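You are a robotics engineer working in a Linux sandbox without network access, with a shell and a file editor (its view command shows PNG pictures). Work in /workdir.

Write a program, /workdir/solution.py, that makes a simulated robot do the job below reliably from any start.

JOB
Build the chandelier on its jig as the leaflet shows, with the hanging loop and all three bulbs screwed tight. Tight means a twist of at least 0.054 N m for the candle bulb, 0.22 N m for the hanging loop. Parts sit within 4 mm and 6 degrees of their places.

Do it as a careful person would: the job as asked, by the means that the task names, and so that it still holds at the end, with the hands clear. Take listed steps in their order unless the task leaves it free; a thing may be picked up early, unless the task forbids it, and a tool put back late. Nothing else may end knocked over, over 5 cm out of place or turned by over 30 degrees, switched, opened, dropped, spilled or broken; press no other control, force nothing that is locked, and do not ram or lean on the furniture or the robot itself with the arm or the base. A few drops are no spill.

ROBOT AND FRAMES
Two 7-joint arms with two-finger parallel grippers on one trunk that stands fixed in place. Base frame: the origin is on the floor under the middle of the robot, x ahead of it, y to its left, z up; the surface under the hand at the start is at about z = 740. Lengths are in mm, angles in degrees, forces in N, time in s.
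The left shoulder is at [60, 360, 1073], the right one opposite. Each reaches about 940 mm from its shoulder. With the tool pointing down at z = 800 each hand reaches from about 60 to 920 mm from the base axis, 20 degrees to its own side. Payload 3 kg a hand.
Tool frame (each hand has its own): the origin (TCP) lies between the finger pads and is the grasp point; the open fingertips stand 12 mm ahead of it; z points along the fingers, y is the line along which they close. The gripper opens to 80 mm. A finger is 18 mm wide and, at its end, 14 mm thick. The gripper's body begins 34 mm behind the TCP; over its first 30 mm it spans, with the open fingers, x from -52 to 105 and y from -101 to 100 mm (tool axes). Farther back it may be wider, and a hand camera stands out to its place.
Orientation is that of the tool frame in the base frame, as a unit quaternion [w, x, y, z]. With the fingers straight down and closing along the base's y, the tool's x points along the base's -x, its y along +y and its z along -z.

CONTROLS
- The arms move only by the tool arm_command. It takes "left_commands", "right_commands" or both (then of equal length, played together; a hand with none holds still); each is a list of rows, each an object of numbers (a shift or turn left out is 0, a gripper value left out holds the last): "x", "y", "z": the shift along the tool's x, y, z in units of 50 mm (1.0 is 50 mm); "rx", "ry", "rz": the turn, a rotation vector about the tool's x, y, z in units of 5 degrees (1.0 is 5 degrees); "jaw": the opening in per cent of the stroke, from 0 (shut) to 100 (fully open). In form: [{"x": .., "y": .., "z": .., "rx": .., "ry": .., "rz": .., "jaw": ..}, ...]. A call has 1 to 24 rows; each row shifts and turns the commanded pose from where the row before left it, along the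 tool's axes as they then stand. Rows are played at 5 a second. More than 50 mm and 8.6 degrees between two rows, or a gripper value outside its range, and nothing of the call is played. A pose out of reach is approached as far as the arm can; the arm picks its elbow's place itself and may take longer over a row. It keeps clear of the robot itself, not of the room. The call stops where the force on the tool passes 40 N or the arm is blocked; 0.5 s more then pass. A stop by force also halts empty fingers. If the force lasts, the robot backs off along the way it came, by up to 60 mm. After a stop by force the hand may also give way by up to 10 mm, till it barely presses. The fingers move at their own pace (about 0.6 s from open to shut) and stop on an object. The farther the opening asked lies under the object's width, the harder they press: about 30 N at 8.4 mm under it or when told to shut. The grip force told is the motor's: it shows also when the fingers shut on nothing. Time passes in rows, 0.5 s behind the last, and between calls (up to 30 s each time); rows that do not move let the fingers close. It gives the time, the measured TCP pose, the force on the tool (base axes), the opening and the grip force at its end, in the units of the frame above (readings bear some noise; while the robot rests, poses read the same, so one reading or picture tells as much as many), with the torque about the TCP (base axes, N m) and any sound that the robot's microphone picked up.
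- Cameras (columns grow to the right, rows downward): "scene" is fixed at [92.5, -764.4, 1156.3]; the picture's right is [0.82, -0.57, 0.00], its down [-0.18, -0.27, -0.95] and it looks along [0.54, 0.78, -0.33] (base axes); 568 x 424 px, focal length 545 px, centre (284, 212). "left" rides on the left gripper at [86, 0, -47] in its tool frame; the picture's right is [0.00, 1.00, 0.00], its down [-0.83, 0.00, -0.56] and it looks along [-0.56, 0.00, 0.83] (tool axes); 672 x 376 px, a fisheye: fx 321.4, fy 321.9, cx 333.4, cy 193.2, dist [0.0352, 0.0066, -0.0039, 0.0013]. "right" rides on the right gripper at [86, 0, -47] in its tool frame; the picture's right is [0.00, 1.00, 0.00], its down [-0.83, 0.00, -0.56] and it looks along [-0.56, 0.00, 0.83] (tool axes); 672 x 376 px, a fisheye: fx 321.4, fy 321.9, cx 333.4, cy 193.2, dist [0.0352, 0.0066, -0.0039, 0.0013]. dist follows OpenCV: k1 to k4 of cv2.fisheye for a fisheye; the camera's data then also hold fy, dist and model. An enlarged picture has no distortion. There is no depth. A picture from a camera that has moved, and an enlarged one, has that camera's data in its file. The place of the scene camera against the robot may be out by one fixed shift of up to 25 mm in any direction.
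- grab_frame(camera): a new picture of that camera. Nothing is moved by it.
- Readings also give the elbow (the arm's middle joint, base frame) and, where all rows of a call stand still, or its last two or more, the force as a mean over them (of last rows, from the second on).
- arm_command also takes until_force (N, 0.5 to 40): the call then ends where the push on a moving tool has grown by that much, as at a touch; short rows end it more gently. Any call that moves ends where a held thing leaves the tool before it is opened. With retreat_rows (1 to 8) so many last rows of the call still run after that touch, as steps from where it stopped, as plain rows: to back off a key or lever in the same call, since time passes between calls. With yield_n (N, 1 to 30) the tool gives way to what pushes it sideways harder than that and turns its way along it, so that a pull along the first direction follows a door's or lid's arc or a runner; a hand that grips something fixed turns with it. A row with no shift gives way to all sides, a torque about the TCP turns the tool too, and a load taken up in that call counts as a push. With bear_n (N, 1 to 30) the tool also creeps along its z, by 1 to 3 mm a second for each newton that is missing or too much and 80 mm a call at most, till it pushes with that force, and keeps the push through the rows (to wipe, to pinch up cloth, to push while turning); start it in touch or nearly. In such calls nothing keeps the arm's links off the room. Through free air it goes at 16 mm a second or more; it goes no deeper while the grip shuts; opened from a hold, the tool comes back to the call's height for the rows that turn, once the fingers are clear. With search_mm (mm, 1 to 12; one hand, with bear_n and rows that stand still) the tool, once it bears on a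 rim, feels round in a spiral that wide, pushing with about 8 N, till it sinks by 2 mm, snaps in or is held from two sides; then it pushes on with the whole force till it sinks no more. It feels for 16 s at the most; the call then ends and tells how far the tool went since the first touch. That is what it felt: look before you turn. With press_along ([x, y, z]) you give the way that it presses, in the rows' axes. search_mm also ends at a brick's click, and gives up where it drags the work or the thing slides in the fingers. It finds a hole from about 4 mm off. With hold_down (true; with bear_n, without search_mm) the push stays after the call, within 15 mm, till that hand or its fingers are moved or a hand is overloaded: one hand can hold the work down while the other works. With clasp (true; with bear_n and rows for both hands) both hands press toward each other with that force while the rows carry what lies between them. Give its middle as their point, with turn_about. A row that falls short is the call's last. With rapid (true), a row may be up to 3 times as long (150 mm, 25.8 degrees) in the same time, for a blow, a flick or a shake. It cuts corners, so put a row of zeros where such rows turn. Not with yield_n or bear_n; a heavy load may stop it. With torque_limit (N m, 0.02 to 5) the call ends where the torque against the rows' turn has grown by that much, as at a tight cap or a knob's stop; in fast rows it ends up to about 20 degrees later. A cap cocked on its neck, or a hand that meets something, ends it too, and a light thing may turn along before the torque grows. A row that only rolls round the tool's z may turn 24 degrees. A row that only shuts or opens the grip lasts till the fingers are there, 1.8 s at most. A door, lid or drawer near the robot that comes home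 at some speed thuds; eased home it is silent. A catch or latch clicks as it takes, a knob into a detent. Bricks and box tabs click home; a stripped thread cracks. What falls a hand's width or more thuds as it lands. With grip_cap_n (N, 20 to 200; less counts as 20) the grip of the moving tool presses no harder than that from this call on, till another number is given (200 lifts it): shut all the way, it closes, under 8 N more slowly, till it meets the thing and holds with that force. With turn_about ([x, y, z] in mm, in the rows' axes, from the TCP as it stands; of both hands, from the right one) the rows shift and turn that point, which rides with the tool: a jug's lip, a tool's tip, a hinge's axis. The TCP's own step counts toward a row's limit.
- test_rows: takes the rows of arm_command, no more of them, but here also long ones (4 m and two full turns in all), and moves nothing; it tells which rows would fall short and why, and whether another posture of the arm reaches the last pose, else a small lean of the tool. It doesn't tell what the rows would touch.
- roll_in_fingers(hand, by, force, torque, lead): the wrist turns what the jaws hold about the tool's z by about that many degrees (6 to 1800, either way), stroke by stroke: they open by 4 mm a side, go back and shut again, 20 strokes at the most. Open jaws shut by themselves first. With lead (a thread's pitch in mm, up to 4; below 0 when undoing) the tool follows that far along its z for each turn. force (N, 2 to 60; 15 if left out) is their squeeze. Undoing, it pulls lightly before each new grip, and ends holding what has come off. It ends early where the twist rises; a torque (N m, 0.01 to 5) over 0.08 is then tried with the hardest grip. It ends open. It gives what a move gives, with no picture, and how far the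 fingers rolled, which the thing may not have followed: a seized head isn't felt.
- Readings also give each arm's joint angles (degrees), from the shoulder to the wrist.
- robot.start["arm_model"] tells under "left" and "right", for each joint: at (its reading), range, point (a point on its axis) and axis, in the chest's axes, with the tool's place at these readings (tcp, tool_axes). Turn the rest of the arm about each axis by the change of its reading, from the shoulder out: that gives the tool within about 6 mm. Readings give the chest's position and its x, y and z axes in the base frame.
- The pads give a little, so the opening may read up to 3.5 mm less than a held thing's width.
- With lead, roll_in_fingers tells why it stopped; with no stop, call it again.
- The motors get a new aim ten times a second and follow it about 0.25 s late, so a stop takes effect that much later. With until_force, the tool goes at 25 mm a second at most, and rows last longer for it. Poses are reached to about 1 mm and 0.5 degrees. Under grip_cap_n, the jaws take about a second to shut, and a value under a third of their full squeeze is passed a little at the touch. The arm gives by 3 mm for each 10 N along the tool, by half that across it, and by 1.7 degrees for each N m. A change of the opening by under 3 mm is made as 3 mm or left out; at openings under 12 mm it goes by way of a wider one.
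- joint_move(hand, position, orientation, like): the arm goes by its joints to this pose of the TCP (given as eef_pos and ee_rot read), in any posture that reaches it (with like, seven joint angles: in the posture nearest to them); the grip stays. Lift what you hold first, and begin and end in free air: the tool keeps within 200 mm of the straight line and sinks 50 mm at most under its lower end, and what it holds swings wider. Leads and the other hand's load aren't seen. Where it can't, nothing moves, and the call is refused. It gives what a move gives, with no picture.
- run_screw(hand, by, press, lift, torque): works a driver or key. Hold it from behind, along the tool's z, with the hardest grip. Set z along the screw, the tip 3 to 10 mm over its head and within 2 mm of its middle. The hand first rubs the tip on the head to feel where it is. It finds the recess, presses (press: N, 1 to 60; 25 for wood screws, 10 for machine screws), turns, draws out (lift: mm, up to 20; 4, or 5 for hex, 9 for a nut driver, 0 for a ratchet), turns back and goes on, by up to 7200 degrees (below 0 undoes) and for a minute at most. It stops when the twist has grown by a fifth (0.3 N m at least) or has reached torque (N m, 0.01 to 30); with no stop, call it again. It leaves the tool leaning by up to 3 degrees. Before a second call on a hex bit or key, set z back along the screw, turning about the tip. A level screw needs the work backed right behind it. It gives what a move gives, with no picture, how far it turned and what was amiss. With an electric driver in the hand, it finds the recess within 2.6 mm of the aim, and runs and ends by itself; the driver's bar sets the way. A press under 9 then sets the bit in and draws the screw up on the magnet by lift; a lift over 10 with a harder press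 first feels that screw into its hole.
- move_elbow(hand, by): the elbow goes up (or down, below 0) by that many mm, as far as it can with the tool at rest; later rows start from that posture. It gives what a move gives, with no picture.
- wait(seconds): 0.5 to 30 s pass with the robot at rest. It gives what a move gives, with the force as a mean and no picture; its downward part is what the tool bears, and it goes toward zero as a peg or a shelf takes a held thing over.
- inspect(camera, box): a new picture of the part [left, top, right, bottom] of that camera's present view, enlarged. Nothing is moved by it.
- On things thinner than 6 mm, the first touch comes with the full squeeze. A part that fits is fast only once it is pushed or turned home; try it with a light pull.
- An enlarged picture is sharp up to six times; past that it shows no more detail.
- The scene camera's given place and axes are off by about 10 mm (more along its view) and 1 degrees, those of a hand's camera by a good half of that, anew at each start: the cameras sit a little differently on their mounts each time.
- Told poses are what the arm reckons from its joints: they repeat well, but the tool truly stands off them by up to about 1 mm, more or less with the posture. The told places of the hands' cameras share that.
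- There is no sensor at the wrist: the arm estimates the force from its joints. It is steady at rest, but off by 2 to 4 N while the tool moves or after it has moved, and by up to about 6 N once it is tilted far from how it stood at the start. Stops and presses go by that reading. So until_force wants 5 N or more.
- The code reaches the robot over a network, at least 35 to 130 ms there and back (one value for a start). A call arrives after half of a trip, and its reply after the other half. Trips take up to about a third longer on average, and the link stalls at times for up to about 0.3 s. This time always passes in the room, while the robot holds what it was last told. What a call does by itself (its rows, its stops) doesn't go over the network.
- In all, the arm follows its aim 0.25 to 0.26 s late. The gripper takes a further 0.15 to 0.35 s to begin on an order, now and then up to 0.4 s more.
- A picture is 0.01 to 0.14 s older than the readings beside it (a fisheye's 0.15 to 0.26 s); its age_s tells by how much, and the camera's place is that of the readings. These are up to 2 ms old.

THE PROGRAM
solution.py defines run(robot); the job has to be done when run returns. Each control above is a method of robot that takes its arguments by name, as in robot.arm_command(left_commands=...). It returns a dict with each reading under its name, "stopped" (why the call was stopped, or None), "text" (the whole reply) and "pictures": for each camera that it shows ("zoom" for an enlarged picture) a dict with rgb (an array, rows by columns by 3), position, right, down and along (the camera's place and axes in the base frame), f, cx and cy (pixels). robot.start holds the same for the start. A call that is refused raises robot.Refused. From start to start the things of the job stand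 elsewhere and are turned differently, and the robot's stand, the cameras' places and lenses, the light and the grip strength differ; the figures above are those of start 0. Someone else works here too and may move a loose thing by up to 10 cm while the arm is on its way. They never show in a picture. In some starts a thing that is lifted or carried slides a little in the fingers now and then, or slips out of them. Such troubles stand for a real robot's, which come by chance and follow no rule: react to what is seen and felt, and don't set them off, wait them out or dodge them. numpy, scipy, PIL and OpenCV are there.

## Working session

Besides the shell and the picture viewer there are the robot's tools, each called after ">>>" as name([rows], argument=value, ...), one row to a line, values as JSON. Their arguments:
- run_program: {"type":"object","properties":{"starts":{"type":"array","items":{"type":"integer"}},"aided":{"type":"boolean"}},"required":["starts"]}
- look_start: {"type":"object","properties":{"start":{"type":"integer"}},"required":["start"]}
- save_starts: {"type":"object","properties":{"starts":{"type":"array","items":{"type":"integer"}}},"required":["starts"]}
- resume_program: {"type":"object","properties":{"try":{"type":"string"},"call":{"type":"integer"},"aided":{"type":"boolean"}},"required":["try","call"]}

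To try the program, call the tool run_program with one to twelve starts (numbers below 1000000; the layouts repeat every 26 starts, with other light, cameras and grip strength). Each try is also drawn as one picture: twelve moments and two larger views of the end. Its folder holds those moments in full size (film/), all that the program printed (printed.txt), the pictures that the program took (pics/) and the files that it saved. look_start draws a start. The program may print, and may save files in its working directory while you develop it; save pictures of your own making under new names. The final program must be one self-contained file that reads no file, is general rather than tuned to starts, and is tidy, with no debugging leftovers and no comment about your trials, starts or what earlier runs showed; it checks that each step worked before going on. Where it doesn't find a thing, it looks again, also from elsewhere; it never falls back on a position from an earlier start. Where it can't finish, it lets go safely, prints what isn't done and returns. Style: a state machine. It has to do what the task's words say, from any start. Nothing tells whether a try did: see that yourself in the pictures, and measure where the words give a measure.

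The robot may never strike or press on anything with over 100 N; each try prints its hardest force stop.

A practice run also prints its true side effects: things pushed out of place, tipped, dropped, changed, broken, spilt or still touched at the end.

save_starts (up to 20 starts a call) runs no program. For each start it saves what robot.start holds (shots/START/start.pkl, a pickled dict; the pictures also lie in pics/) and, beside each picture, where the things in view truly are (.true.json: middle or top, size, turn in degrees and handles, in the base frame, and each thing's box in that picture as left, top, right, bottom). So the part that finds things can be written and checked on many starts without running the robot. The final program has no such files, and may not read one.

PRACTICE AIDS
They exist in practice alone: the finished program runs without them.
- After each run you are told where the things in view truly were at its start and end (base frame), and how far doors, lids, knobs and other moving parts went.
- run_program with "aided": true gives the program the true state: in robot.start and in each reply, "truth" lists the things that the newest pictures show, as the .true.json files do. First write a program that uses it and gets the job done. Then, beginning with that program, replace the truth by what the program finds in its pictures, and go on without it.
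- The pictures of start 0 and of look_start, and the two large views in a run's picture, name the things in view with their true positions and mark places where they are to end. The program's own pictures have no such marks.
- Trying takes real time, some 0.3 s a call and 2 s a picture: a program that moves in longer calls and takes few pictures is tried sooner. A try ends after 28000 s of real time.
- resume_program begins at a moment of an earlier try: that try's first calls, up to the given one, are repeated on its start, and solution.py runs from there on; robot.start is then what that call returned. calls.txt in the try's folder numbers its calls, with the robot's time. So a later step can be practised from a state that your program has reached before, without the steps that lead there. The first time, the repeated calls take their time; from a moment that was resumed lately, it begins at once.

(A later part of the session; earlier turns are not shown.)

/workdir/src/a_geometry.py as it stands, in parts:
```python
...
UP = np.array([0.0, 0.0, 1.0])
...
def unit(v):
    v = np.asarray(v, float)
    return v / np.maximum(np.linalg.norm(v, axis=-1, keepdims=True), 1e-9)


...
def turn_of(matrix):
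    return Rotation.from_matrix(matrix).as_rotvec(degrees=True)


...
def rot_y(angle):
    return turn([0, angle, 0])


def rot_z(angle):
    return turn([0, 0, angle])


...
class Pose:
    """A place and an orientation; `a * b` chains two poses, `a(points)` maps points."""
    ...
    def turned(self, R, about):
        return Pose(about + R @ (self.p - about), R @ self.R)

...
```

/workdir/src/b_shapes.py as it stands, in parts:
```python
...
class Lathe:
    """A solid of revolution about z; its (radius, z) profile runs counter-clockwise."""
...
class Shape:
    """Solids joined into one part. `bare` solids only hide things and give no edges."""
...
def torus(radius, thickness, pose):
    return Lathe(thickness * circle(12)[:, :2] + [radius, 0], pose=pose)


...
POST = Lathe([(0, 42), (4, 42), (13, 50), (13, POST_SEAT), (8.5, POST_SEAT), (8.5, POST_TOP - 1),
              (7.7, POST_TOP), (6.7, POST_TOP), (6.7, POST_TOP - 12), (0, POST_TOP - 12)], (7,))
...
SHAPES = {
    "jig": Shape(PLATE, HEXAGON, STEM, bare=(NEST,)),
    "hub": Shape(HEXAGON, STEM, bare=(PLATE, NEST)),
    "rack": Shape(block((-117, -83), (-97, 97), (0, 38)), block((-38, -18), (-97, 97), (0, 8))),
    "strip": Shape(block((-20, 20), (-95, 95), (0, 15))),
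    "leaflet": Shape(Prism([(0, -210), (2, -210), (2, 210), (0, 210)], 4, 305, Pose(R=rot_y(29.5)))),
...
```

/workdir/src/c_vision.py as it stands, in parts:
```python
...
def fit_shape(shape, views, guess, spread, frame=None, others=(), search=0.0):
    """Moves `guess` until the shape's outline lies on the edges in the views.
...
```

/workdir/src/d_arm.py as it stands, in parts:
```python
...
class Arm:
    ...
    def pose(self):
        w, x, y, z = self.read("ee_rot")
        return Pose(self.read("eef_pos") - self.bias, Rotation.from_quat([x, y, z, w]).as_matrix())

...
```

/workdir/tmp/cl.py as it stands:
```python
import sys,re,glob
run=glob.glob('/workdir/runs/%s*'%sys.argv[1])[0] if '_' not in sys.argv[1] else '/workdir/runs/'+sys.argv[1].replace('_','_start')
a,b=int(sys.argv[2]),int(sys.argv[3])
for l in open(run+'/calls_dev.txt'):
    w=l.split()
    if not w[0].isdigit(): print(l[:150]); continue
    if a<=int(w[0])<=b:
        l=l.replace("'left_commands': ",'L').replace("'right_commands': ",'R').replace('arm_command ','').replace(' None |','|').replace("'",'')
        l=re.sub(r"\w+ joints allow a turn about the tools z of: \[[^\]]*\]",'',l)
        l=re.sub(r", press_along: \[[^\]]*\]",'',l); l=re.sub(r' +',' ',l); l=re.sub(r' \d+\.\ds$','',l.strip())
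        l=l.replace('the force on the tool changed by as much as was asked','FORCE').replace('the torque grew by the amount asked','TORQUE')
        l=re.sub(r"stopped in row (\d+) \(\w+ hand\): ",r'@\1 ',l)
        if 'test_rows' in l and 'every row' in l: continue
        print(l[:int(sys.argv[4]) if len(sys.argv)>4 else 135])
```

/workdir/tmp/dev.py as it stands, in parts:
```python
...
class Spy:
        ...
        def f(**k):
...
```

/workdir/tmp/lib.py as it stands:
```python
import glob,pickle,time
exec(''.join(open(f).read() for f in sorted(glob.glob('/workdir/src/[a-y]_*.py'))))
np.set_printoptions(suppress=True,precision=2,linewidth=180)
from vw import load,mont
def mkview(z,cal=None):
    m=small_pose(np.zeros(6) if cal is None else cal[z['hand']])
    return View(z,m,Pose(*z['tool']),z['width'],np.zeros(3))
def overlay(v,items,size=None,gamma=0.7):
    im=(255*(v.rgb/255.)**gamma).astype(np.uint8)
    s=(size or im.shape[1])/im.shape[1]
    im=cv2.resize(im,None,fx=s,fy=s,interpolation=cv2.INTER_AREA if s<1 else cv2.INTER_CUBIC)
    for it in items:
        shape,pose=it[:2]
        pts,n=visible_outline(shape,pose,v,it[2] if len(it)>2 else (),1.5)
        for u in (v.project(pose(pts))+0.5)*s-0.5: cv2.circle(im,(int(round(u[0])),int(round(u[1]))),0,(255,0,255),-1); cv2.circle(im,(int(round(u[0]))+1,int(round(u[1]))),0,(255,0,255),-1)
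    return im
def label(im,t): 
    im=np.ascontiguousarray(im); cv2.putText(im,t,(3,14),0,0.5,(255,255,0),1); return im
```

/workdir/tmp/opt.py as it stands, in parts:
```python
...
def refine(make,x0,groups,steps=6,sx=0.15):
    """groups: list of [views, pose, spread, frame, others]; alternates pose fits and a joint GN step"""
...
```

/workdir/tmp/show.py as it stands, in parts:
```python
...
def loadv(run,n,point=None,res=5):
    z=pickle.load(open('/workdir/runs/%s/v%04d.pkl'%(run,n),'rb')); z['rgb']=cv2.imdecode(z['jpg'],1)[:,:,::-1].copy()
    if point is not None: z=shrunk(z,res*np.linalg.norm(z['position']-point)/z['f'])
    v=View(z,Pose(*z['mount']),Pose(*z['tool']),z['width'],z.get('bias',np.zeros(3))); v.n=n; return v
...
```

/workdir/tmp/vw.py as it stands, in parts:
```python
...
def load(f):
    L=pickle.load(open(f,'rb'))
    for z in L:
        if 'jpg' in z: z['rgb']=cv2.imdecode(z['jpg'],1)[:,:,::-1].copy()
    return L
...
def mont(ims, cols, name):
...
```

View /workdir/tmp/a.png

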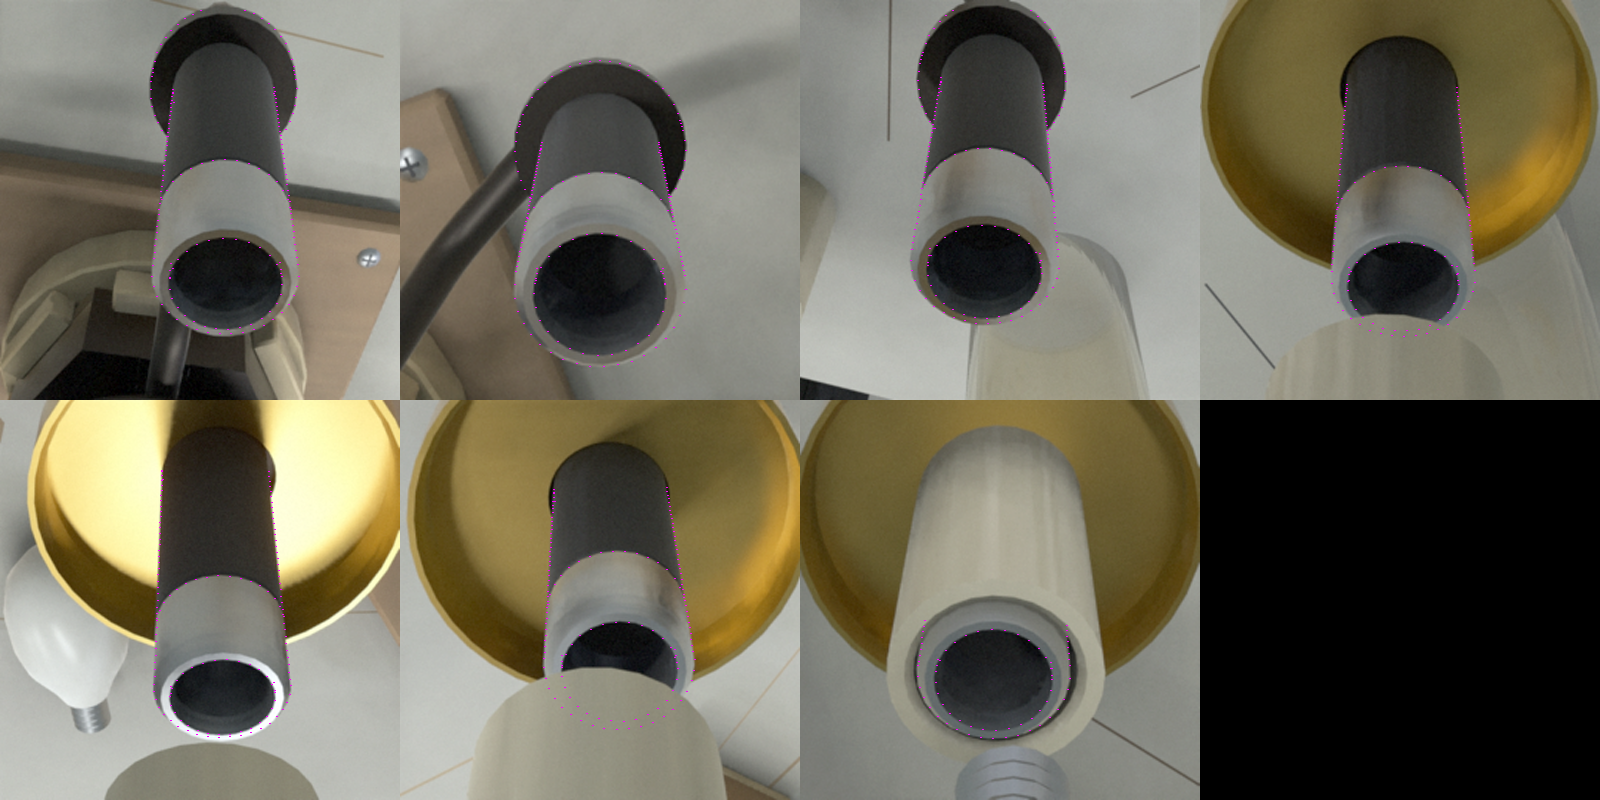

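```bash
cd /workdir/tmp; cat > u2.py <<'E'
from show import *
from opt import refine
run='023_start0'
F=pickle.load(open('/workdir/runs/%s/fits.pkl'%run,'rb'))
def make(x):
    ro,zc,rc,zt,ri,R,t,zr=x
    return Shape(Lathe([(ri, 0), (ro, 0), (ro, zc), (rc, zt), (0, zt), (0, 12), (5, 12),(5, 1)], (0, 1)), torus(R, t, Pose((0, 0, zr), rot_y(90))))
x0=[12.5,14.5,9.5,18.2,6,14,3,33]
s=make(x0); G=[]
for n in (164,170,179,387,393,398,403,410,418,552):
    ff=[f for f in F if f[1]==[n] and f[0]=='loop']
    if not ff: continue
    g=Pose(*ff[-1][3]); v=loadv(run,n,g(UP*20))
    fr=Pose(g(UP*20))
    best=max((fit_shape(s,[v],g.turned(rot_z(dy),g(UP*20)),[2,2,1,3,3,5],fr,(),2) for dy in (-6,0,6)),key=lambda f:f.score)
    print(n,best.pose(UP*20)-g(UP*20),turn_of(best.pose.R@g.R.T),'%.2f'%best.score)
    G.append([[v],best.pose,[1,1,.5,2,2,2],()])
x=refine(make,x0,G,6)
mont([label(overlay(g[0][0],[(make(x),g[1],g[3])],400*g[0][0].rgb.shape[1]/max(g[0][0].rgb.shape[:2]),0.5),'') for g in G],4,'/workdir/tmp/a.png')
E
python3 u2.py
```

```text
164 [ 0.09 -0.06 -0.07] [ 0.36  0.23 -0.34] 0.50
170 [-4.26 -0.3   1.28] [-1.01  1.79  3.68] 0.58
179 [-3.38 -0.09  2.  ] [0.25 0.52 2.18] 0.54
387 [ 0.12  0.09 -0.13] [ 0.37  0.19 -0.1 ] 0.48
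393 [-1.95 -1.16  0.87] [ 0.01 -0.28 -0.64] 0.61
398 [ 0.11 -3.63 -1.83] [-0.12  0.45  1.32] 0.58
403 [ 0.86 -0.04 -0.07] [ 0.57 -1.77  3.24] 0.56
410 [ 0.07  0.31 -0.36] [0.84 0.33 0.81] 0.52
418 [-0.3  -0.11  0.09] [-0.05  0.76  0.59] 0.56
552 [0.97 0.76 0.72] [ 0.16 -1.21  2.46] 0.60
x [12.8  14.08 10.92 17.97  6.48 13.77  2.89 33.03] scores [0.78 0.85 0.79 0.7  0.76 0.73 0.65 0.65 0.74 0.8 ] [array([468.25, 203.85, 758.01]), array([468.46, 203.11, 792.23]), array([383.  , 228.34, 757.9 ]), array([383.68, 228.33, 758.12]), array([382.41, 227.88, 793.35]), array([408.09, 114.09, 885.09]), array([408.13, 117.95, 886.24]), array([406.88, 117.68, 886.14]), array([555.72,  49.41, 975.91]), array([560.33,  50.84, 942.64])]
```

View /workdir/tmp/a.png

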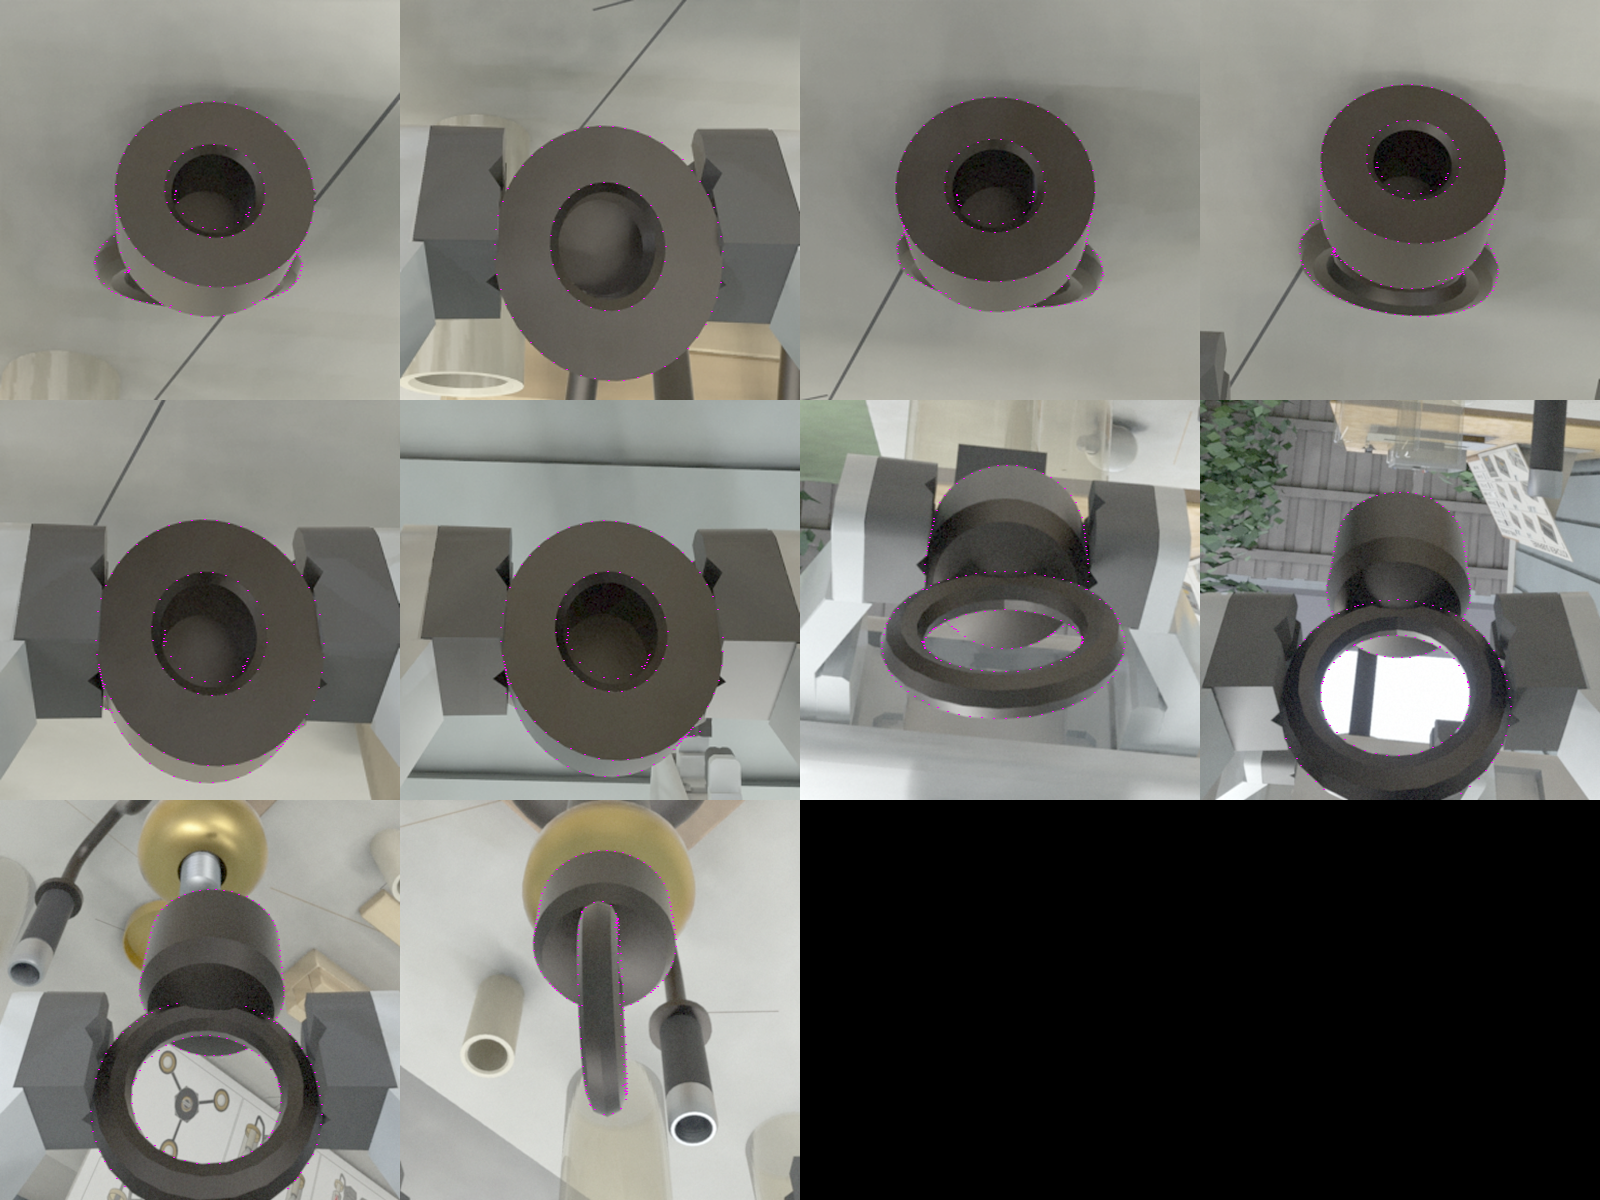

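```bash
cd /workdir/tmp; sed -i -e 's/    ro,zc,rc,zt,ri,R,t,zr=x/    zc,rc,zt,ri,R,t,zr=x; ro=13/' -e 's/^x0=.*/x0=[14,11,18,6.6,14,3,33]/' -e 's/g=Pose(\*ff\[-1\]\[3\])/g=Pose(*ff[-1][2])/' -e 's/(0, 12), (5, 12),(5, 1)\], (0, 1))/(0, 13), (5.3, 13),(5.3, 1.3)], (0, 1, 7))/' u2.py; python3 u2.py; cat > u3.py <<'E'
from show import *
from opt import refine
run='023_start0'
F=pickle.load(open('/workdir/runs/%s/fits.pkl'%run,'rb'))
for f in F:
    if len(f[1])==1 and f[1][0]>150 and f[0] in('bulb','shade','cup','sleeve','collar','column','cover'):
        n=f[1][0]
        if n in globals().setdefault('seen',set()) or n>830: continue
        seen.add(n); g=Pose(*f[2]); s=SHAPES[f[0]]; v=loadv(run,n,g(s.middle))
        r=fit_shape(s,[v],g,[3,3,3,2,2,2],Pose(g(s.middle)),(),3); d=r.pose(s.middle)-g(s.middle)
        print(f[0],n,'along view %.1f'%(d@unit(g(s.middle)-v.pose.p)),d,'%.2f (was %.2f)'%(r.score,f[4]))
E
python3 u3.py | sort -s -k1,1
```

```text
164 [ 0.27 -0.21  0.86] [ 1.63 -0.62 -1.58] 0.78
170 [-1.96  0.34  0.71] [-0.68  0.77  2.75] 0.73
179 [ 0.34 -1.12  0.41] [3.86 0.65 2.36] 0.72
387 [-0.22 -0.08  0.64] [ 4.68  0.53 -2.77] 0.67
393 [-1.46 -0.85  0.59] [ 0.91 -0.74 -1.48] 0.75
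398 [-0.43 -2.24 -1.09] [ 0.26 -0.3   0.36] 0.72
403 [-0.18 -0.58 -0.41] [ 0.51 -0.12  1.71] 0.66
410 [-1.25  0.15  0.48] [ 0.59 -0.43  0.8 ] 0.64
418 [-1.94  0.83  0.2 ] [-0.12  3.61 -1.23] 0.74
552 [0.67 2.06 0.32] [-0.2  -0.17  2.52] 0.81
x [14.23 11.08 18.17  6.58 13.97  2.94 33.46] scores [0.79 0.69 0.79 0.69 0.76 0.72 0.65 0.66 0.76 0.79] [array([469.47, 204.4 , 756.92]), array([469.52, 203.6 , 791.85]), array([384.25, 228.82, 756.78]), array([384.73, 228.94, 756.74]), array([383.47, 228.42, 792.64]), array([407.93, 115.45, 885.53]), array([408.28, 115.65, 885.98]), array([407.02, 116.12, 886.32]), array([556.47,  50.06, 974.7 ]), array([559.61,  50.14, 940.79])]
bulb 711 along view -2.1 [-0.02 -0.93  2.19] 0.56 (was 0.38)
bulb 717 along view -0.7 [-0.34 -1.08 -0.7 ] 0.59 (was 0.53)
bulb 722 along view -2.3 [ 0.24 -2.09 -0.89] 0.55 (was 0.49)
bulb 727 along view -4.1 [0.05 3.91 1.53] 0.79 (was 0.43)
bulb 734 along view -1.2 [-1.82  1.21  0.09] 0.65 (was 0.58)
bulb 742 along view -0.8 [-2.34  0.5  -0.08] 0.70 (was 0.56)
bulb 813 along view -1.6 [-2.14 -2.2   1.98] 0.60 (was 0.51)
bulb 814 along view -1.7 [-2.05 -2.17  2.11] 0.57 (was 0.49)
bulb 825 along view -0.8 [ 2.12  0.27 -0.43] 0.84 (was 0.82)
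collar 363 along view -0.3 [0.51 0.84 0.55] 0.83 (was 0.74)
collar 369 along view -0.3 [-0.36 -0.4   0.67] 0.69 (was 0.72)
collar 373 along view -0.0 [ 0.01 -0.19 -0.3 ] 0.70 (was 0.71)
collar 382 along view -0.5 [0.17 0.47 1.06] 0.71 (was 0.76)
column 338 along view -1.4 [1.43 0.7  0.68] 0.82 (was 0.80)
column 344 along view 0.4 [-0.2  -0.28 -0.27] 0.79 (was 0.76)
column 348 along view -0.0 [-0.01 -0.3  -0.14] 0.79 (was 0.76)
column 358 along view -2.6 [ 0.59 -0.53  2.52] 0.69 (was 0.65)
cover 310 along view -1.3 [1.53 1.28 1.1 ] 0.87 (was 0.82)
cover 316 along view -0.2 [ 0.22 -0.39  0.35] 0.78 (was 0.77)
cover 322 along view 0.0 [ 0.29 -1.14 -0.18] 0.81 (was 0.80)
cover 333 along view -1.0 [0.13 0.25 1.02] 0.67 (was 0.72)
cup 557 along view -0.4 [-0.38  0.39  0.43] 0.62 (was 0.60)
cup 563 along view -0.1 [-1.58  1.07 -0.08] 0.56 (was 0.54)
cup 567 along view 0.6 [-0.5  -0.8   0.02] 0.53 (was 0.53)
cup 576 along view -0.0 [-0.16 -0.79  0.29] 0.55 (was 0.58)
cup 582 along view 0.8 [ 1.7  -0.22  0.08] 0.63 (was 0.61)
cup 588 along view -0.7 [-0.26 -0.2   0.72] 0.53 (was 0.50)
cup 592 along view 0.1 [-0.53 -0.48 -0.49] 0.50 (was 0.49)
cup 602 along view 1.6 [ 2.79 -1.56 -0.17] 0.60 (was 0.52)
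cup 603 along view 2.1 [ 2.72 -1.64 -0.71] 0.55 (was 0.63)
cup 608 along view 0.4 [-1.45  0.01  0.21] 0.60 (was 0.59)
cup 614 along view -0.5 [-1.59  1.28  0.53] 0.55 (was 0.54)
cup 618 along view 0.8 [-0.65 -0.61 -0.11] 0.53 (was 0.50)
cup 627 along view 0.4 [ 0.34  1.29 -1.07] 0.56 (was 0.49)
shade 211 along view 0.7 [ 0.94  0.26 -0.29] 0.67 (was 0.65)
shade 217 along view -1.6 [-0.47 -0.42  1.9 ] 0.66 (was 0.64)
shade 221 along view -0.5 [-0.36 -0.43  0.71] 0.67 (was 0.67)
shade 226 along view 0.7 [ 0.04  0.07 -0.81] 0.59 (was 0.57)
sleeve 632 along view 0.4 [ 0.55 -1.54  0.36] 0.87 (was 0.77)
sleeve 638 along view 0.7 [ 0.22 -0.68 -0.56] 0.81 (was 0.72)
sleeve 642 along view 0.1 [ 0.06 -0.42  0.11] 0.76 (was 0.67)
sleeve 651 along view -0.8 [0.08 0.54 0.79] 0.81 (was 0.72)
sleeve 656 along view -0.2 [0.88 0.44 0.4 ] 0.89 (was 0.80)
sleeve 662 along view 0.4 [-1.13 -1.01 -0.3 ] 0.80 (was 0.75)
sleeve 666 along view 0.6 [-0.7  -0.51  0.2 ] 0.83 (was 0.80)
sleeve 677 along view 0.0 [ 0.34 -1.22  0.88] 0.64 (was 0.61)
sleeve 682 along view 0.8 [ 1.39 -0.25 -0.06] 0.87 (was 0.79)
sleeve 688 along view 0.2 [ 0.4  -0.38  0.17] 0.80 (was 0.70)
sleeve 692 along view 0.5 [-0.55 -0.82 -0.24] 0.78 (was 0.70)
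sleeve 702 along view -0.7 [ 0.07 -0.12  0.85] 0.85 (was 0.78)
```

```bash
cd /workdir/tmp; python3 cl.py 023 714 734 110 | cut -c1-120; cat > u4.py <<'E'
from show import *
from opt import refine
run='023_start0'
F=pickle.load(open('/workdir/runs/%s/fits.pkl'%run,'rb'))
def make(x):
    rb,r0,r1,r2,r3,z3,z4,r5,r6,r7=x
    return Shape(Lathe([(0, 0), (r0, 0), (rb, 2), (rb, 14), (r1, 14), (r2, 20), (r3, 29), (16, z3),(16, z4), (r5, 56), (r6, 62), (r7, 64), (0, 64)]))
x0=[5.6,3.5,7,9.5,14.2,36,47,13.3,7.5,2]
s=make(x0); G=[]
for n in (711,717,722,727,734,742,813,825,834,846):
    ff=[f for f in F if f[1]==[n] and f[0]=='bulb']
    g=Pose(*ff[0][3]); v=loadv(run,n,g(UP*30))
    oth=[(SHAPES['sleeve'],g*Pose(UP*-42)),(Shape(POST),g*Pose(UP*-100))] if n>800 else []
    best=fit_shape(s,[v],g,[2,2,1,3,3,0],Pose(g(UP*30)),oth,2)
    G.append([[v],best.pose,[.5,.5,.3,1,1,1],oth])
x=refine(make,x0,G,6)
mont([label(overlay(g[0][0],[(make(x),g[1],g[3])],330*g[0][0].rgb.shape[1]/max(g[0][0].rgb.shape[:2]),0.8),'') for g in G],5,'/workdir/tmp/a.png')
E
python3 u4.py
```

```text
714 1181.8 {R8, until_force: 8} p [ 685.2 -157.5 758.5] F [ 0.2 -0.7 0.5] M [0.1, -0.23, 0.15] w 29.0 0.1|
715 1183.2 {R1} p [ 685.1 -157.2 758.2] F [ 0. -0.8 0. ] M [0.08, -0.28, 0.13] w 9.5 29.8|
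716 1184.5 {R3} p [ 685.1 -157.4 792.6] F [ 1.7 0.2 -0.2] M [0.02, -0.08, -0.09] w 9.4 29.8|
717 inspect {camera: right, box: [281, 294, 423, 376]}
718 1186.1 {L1} p [ 297.4 518.7 1079.3] F [-0.9 2.2 1.3] M [-0.04, -0.02, 0.0] w 50.4 0.1|
720 1191.9 {R24} p [407.1 122.1 914.4] F [-2.5 0.7 1.4] M [-0.11, -0.28, -0.03] w 9.4 29.7|
721 1193.5 {R5} p [406.6 121.6 849.4] F [-1. 0.7 0.8] M [-0.06, -0.29, -0.01] w 9.4 29.8|
722 inspect {camera: right, box: [280, 291, 422, 376]}
724 1198.2 {L17} p [405.8 228.7 933. ] F [-2.9 1.5 1.6] M [-0.16, -0.22, 0.3] w 50.4 0.2|
725 1199.2 {L2} p [405.8 228.8 933. ] F [-2.7 1.5 1.5] M [-0.16, -0.2, 0.29] w 50.4 0.1|
726 1200.4 {L3} p [405.7 197.3 908.2] F [-0.9 1.6 0.3] M [-0.14, -0.03, 0.13] w 50.4 0.0|
727 inspect {camera: left, box: [274, 163, 395, 301]}
728 1201.6 {L1} p [405.8 189.6 903.1] F [-0.3 1.4 1. ] M [-0.28, 0.07, 0.09] w 50.4 0.1|
729 1202.4 {L1} p [404.9 183.3 897.7] F [-2.6 3.4 1. ] M [-0.25, -0.2, 0.31] w 50.4 0.0|
730 1204.9 {L9, until_force: 8} p [406.2 151.1 873. ] F [0.2 2.6 0.2] M [-0.31, 0.3, 0.08] w 50.4 0.0|
731 1206.6 {L1} p [406.4 151.2 873.2] F [-0.5 1. 0.2] M [-0.09, 0.11, 0.29] w 30.7 29.6|
732 1207.8 {R1} p [406.5 121.5 849. ] F [-1. -0.5 1.9] M [-0.05, -0.21, -0.12] w 25.3 0.0|
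733 1209.6 {R6} p [407.3 55.5 923.2] F [-1.7 1.4 0.3] M [-0.1, -0.16, 0.07] w 25.3 0.0|
734 inspect {camera: left, box: [234, 207, 437, 376]}
x [ 5.27  3.06  6.57  9.34 14.04 36.61 47.17 13.36  7.48  2.02] scores [0.84 0.6  0.79 0.79 0.68 0.77 0.8  0.9  0.89 0.9 ] [array([ 683.7 , -164.51,  759.51]), array([ 682.47, -163.6 ,  793.92]), array([406.41, 116.87, 844.8 ]), array([406.54, 121.67, 846.58]), array([405.96, 120.3 , 846.5 ]), array([683.5 ,  48.45, 894.26]), array([683.45,  48.01, 862.4 ]), array([686.76,  48.02, 862.14]), array([686.9 ,  47.45, 862.23]), array([683.99,  45.81, 862.55])]
```

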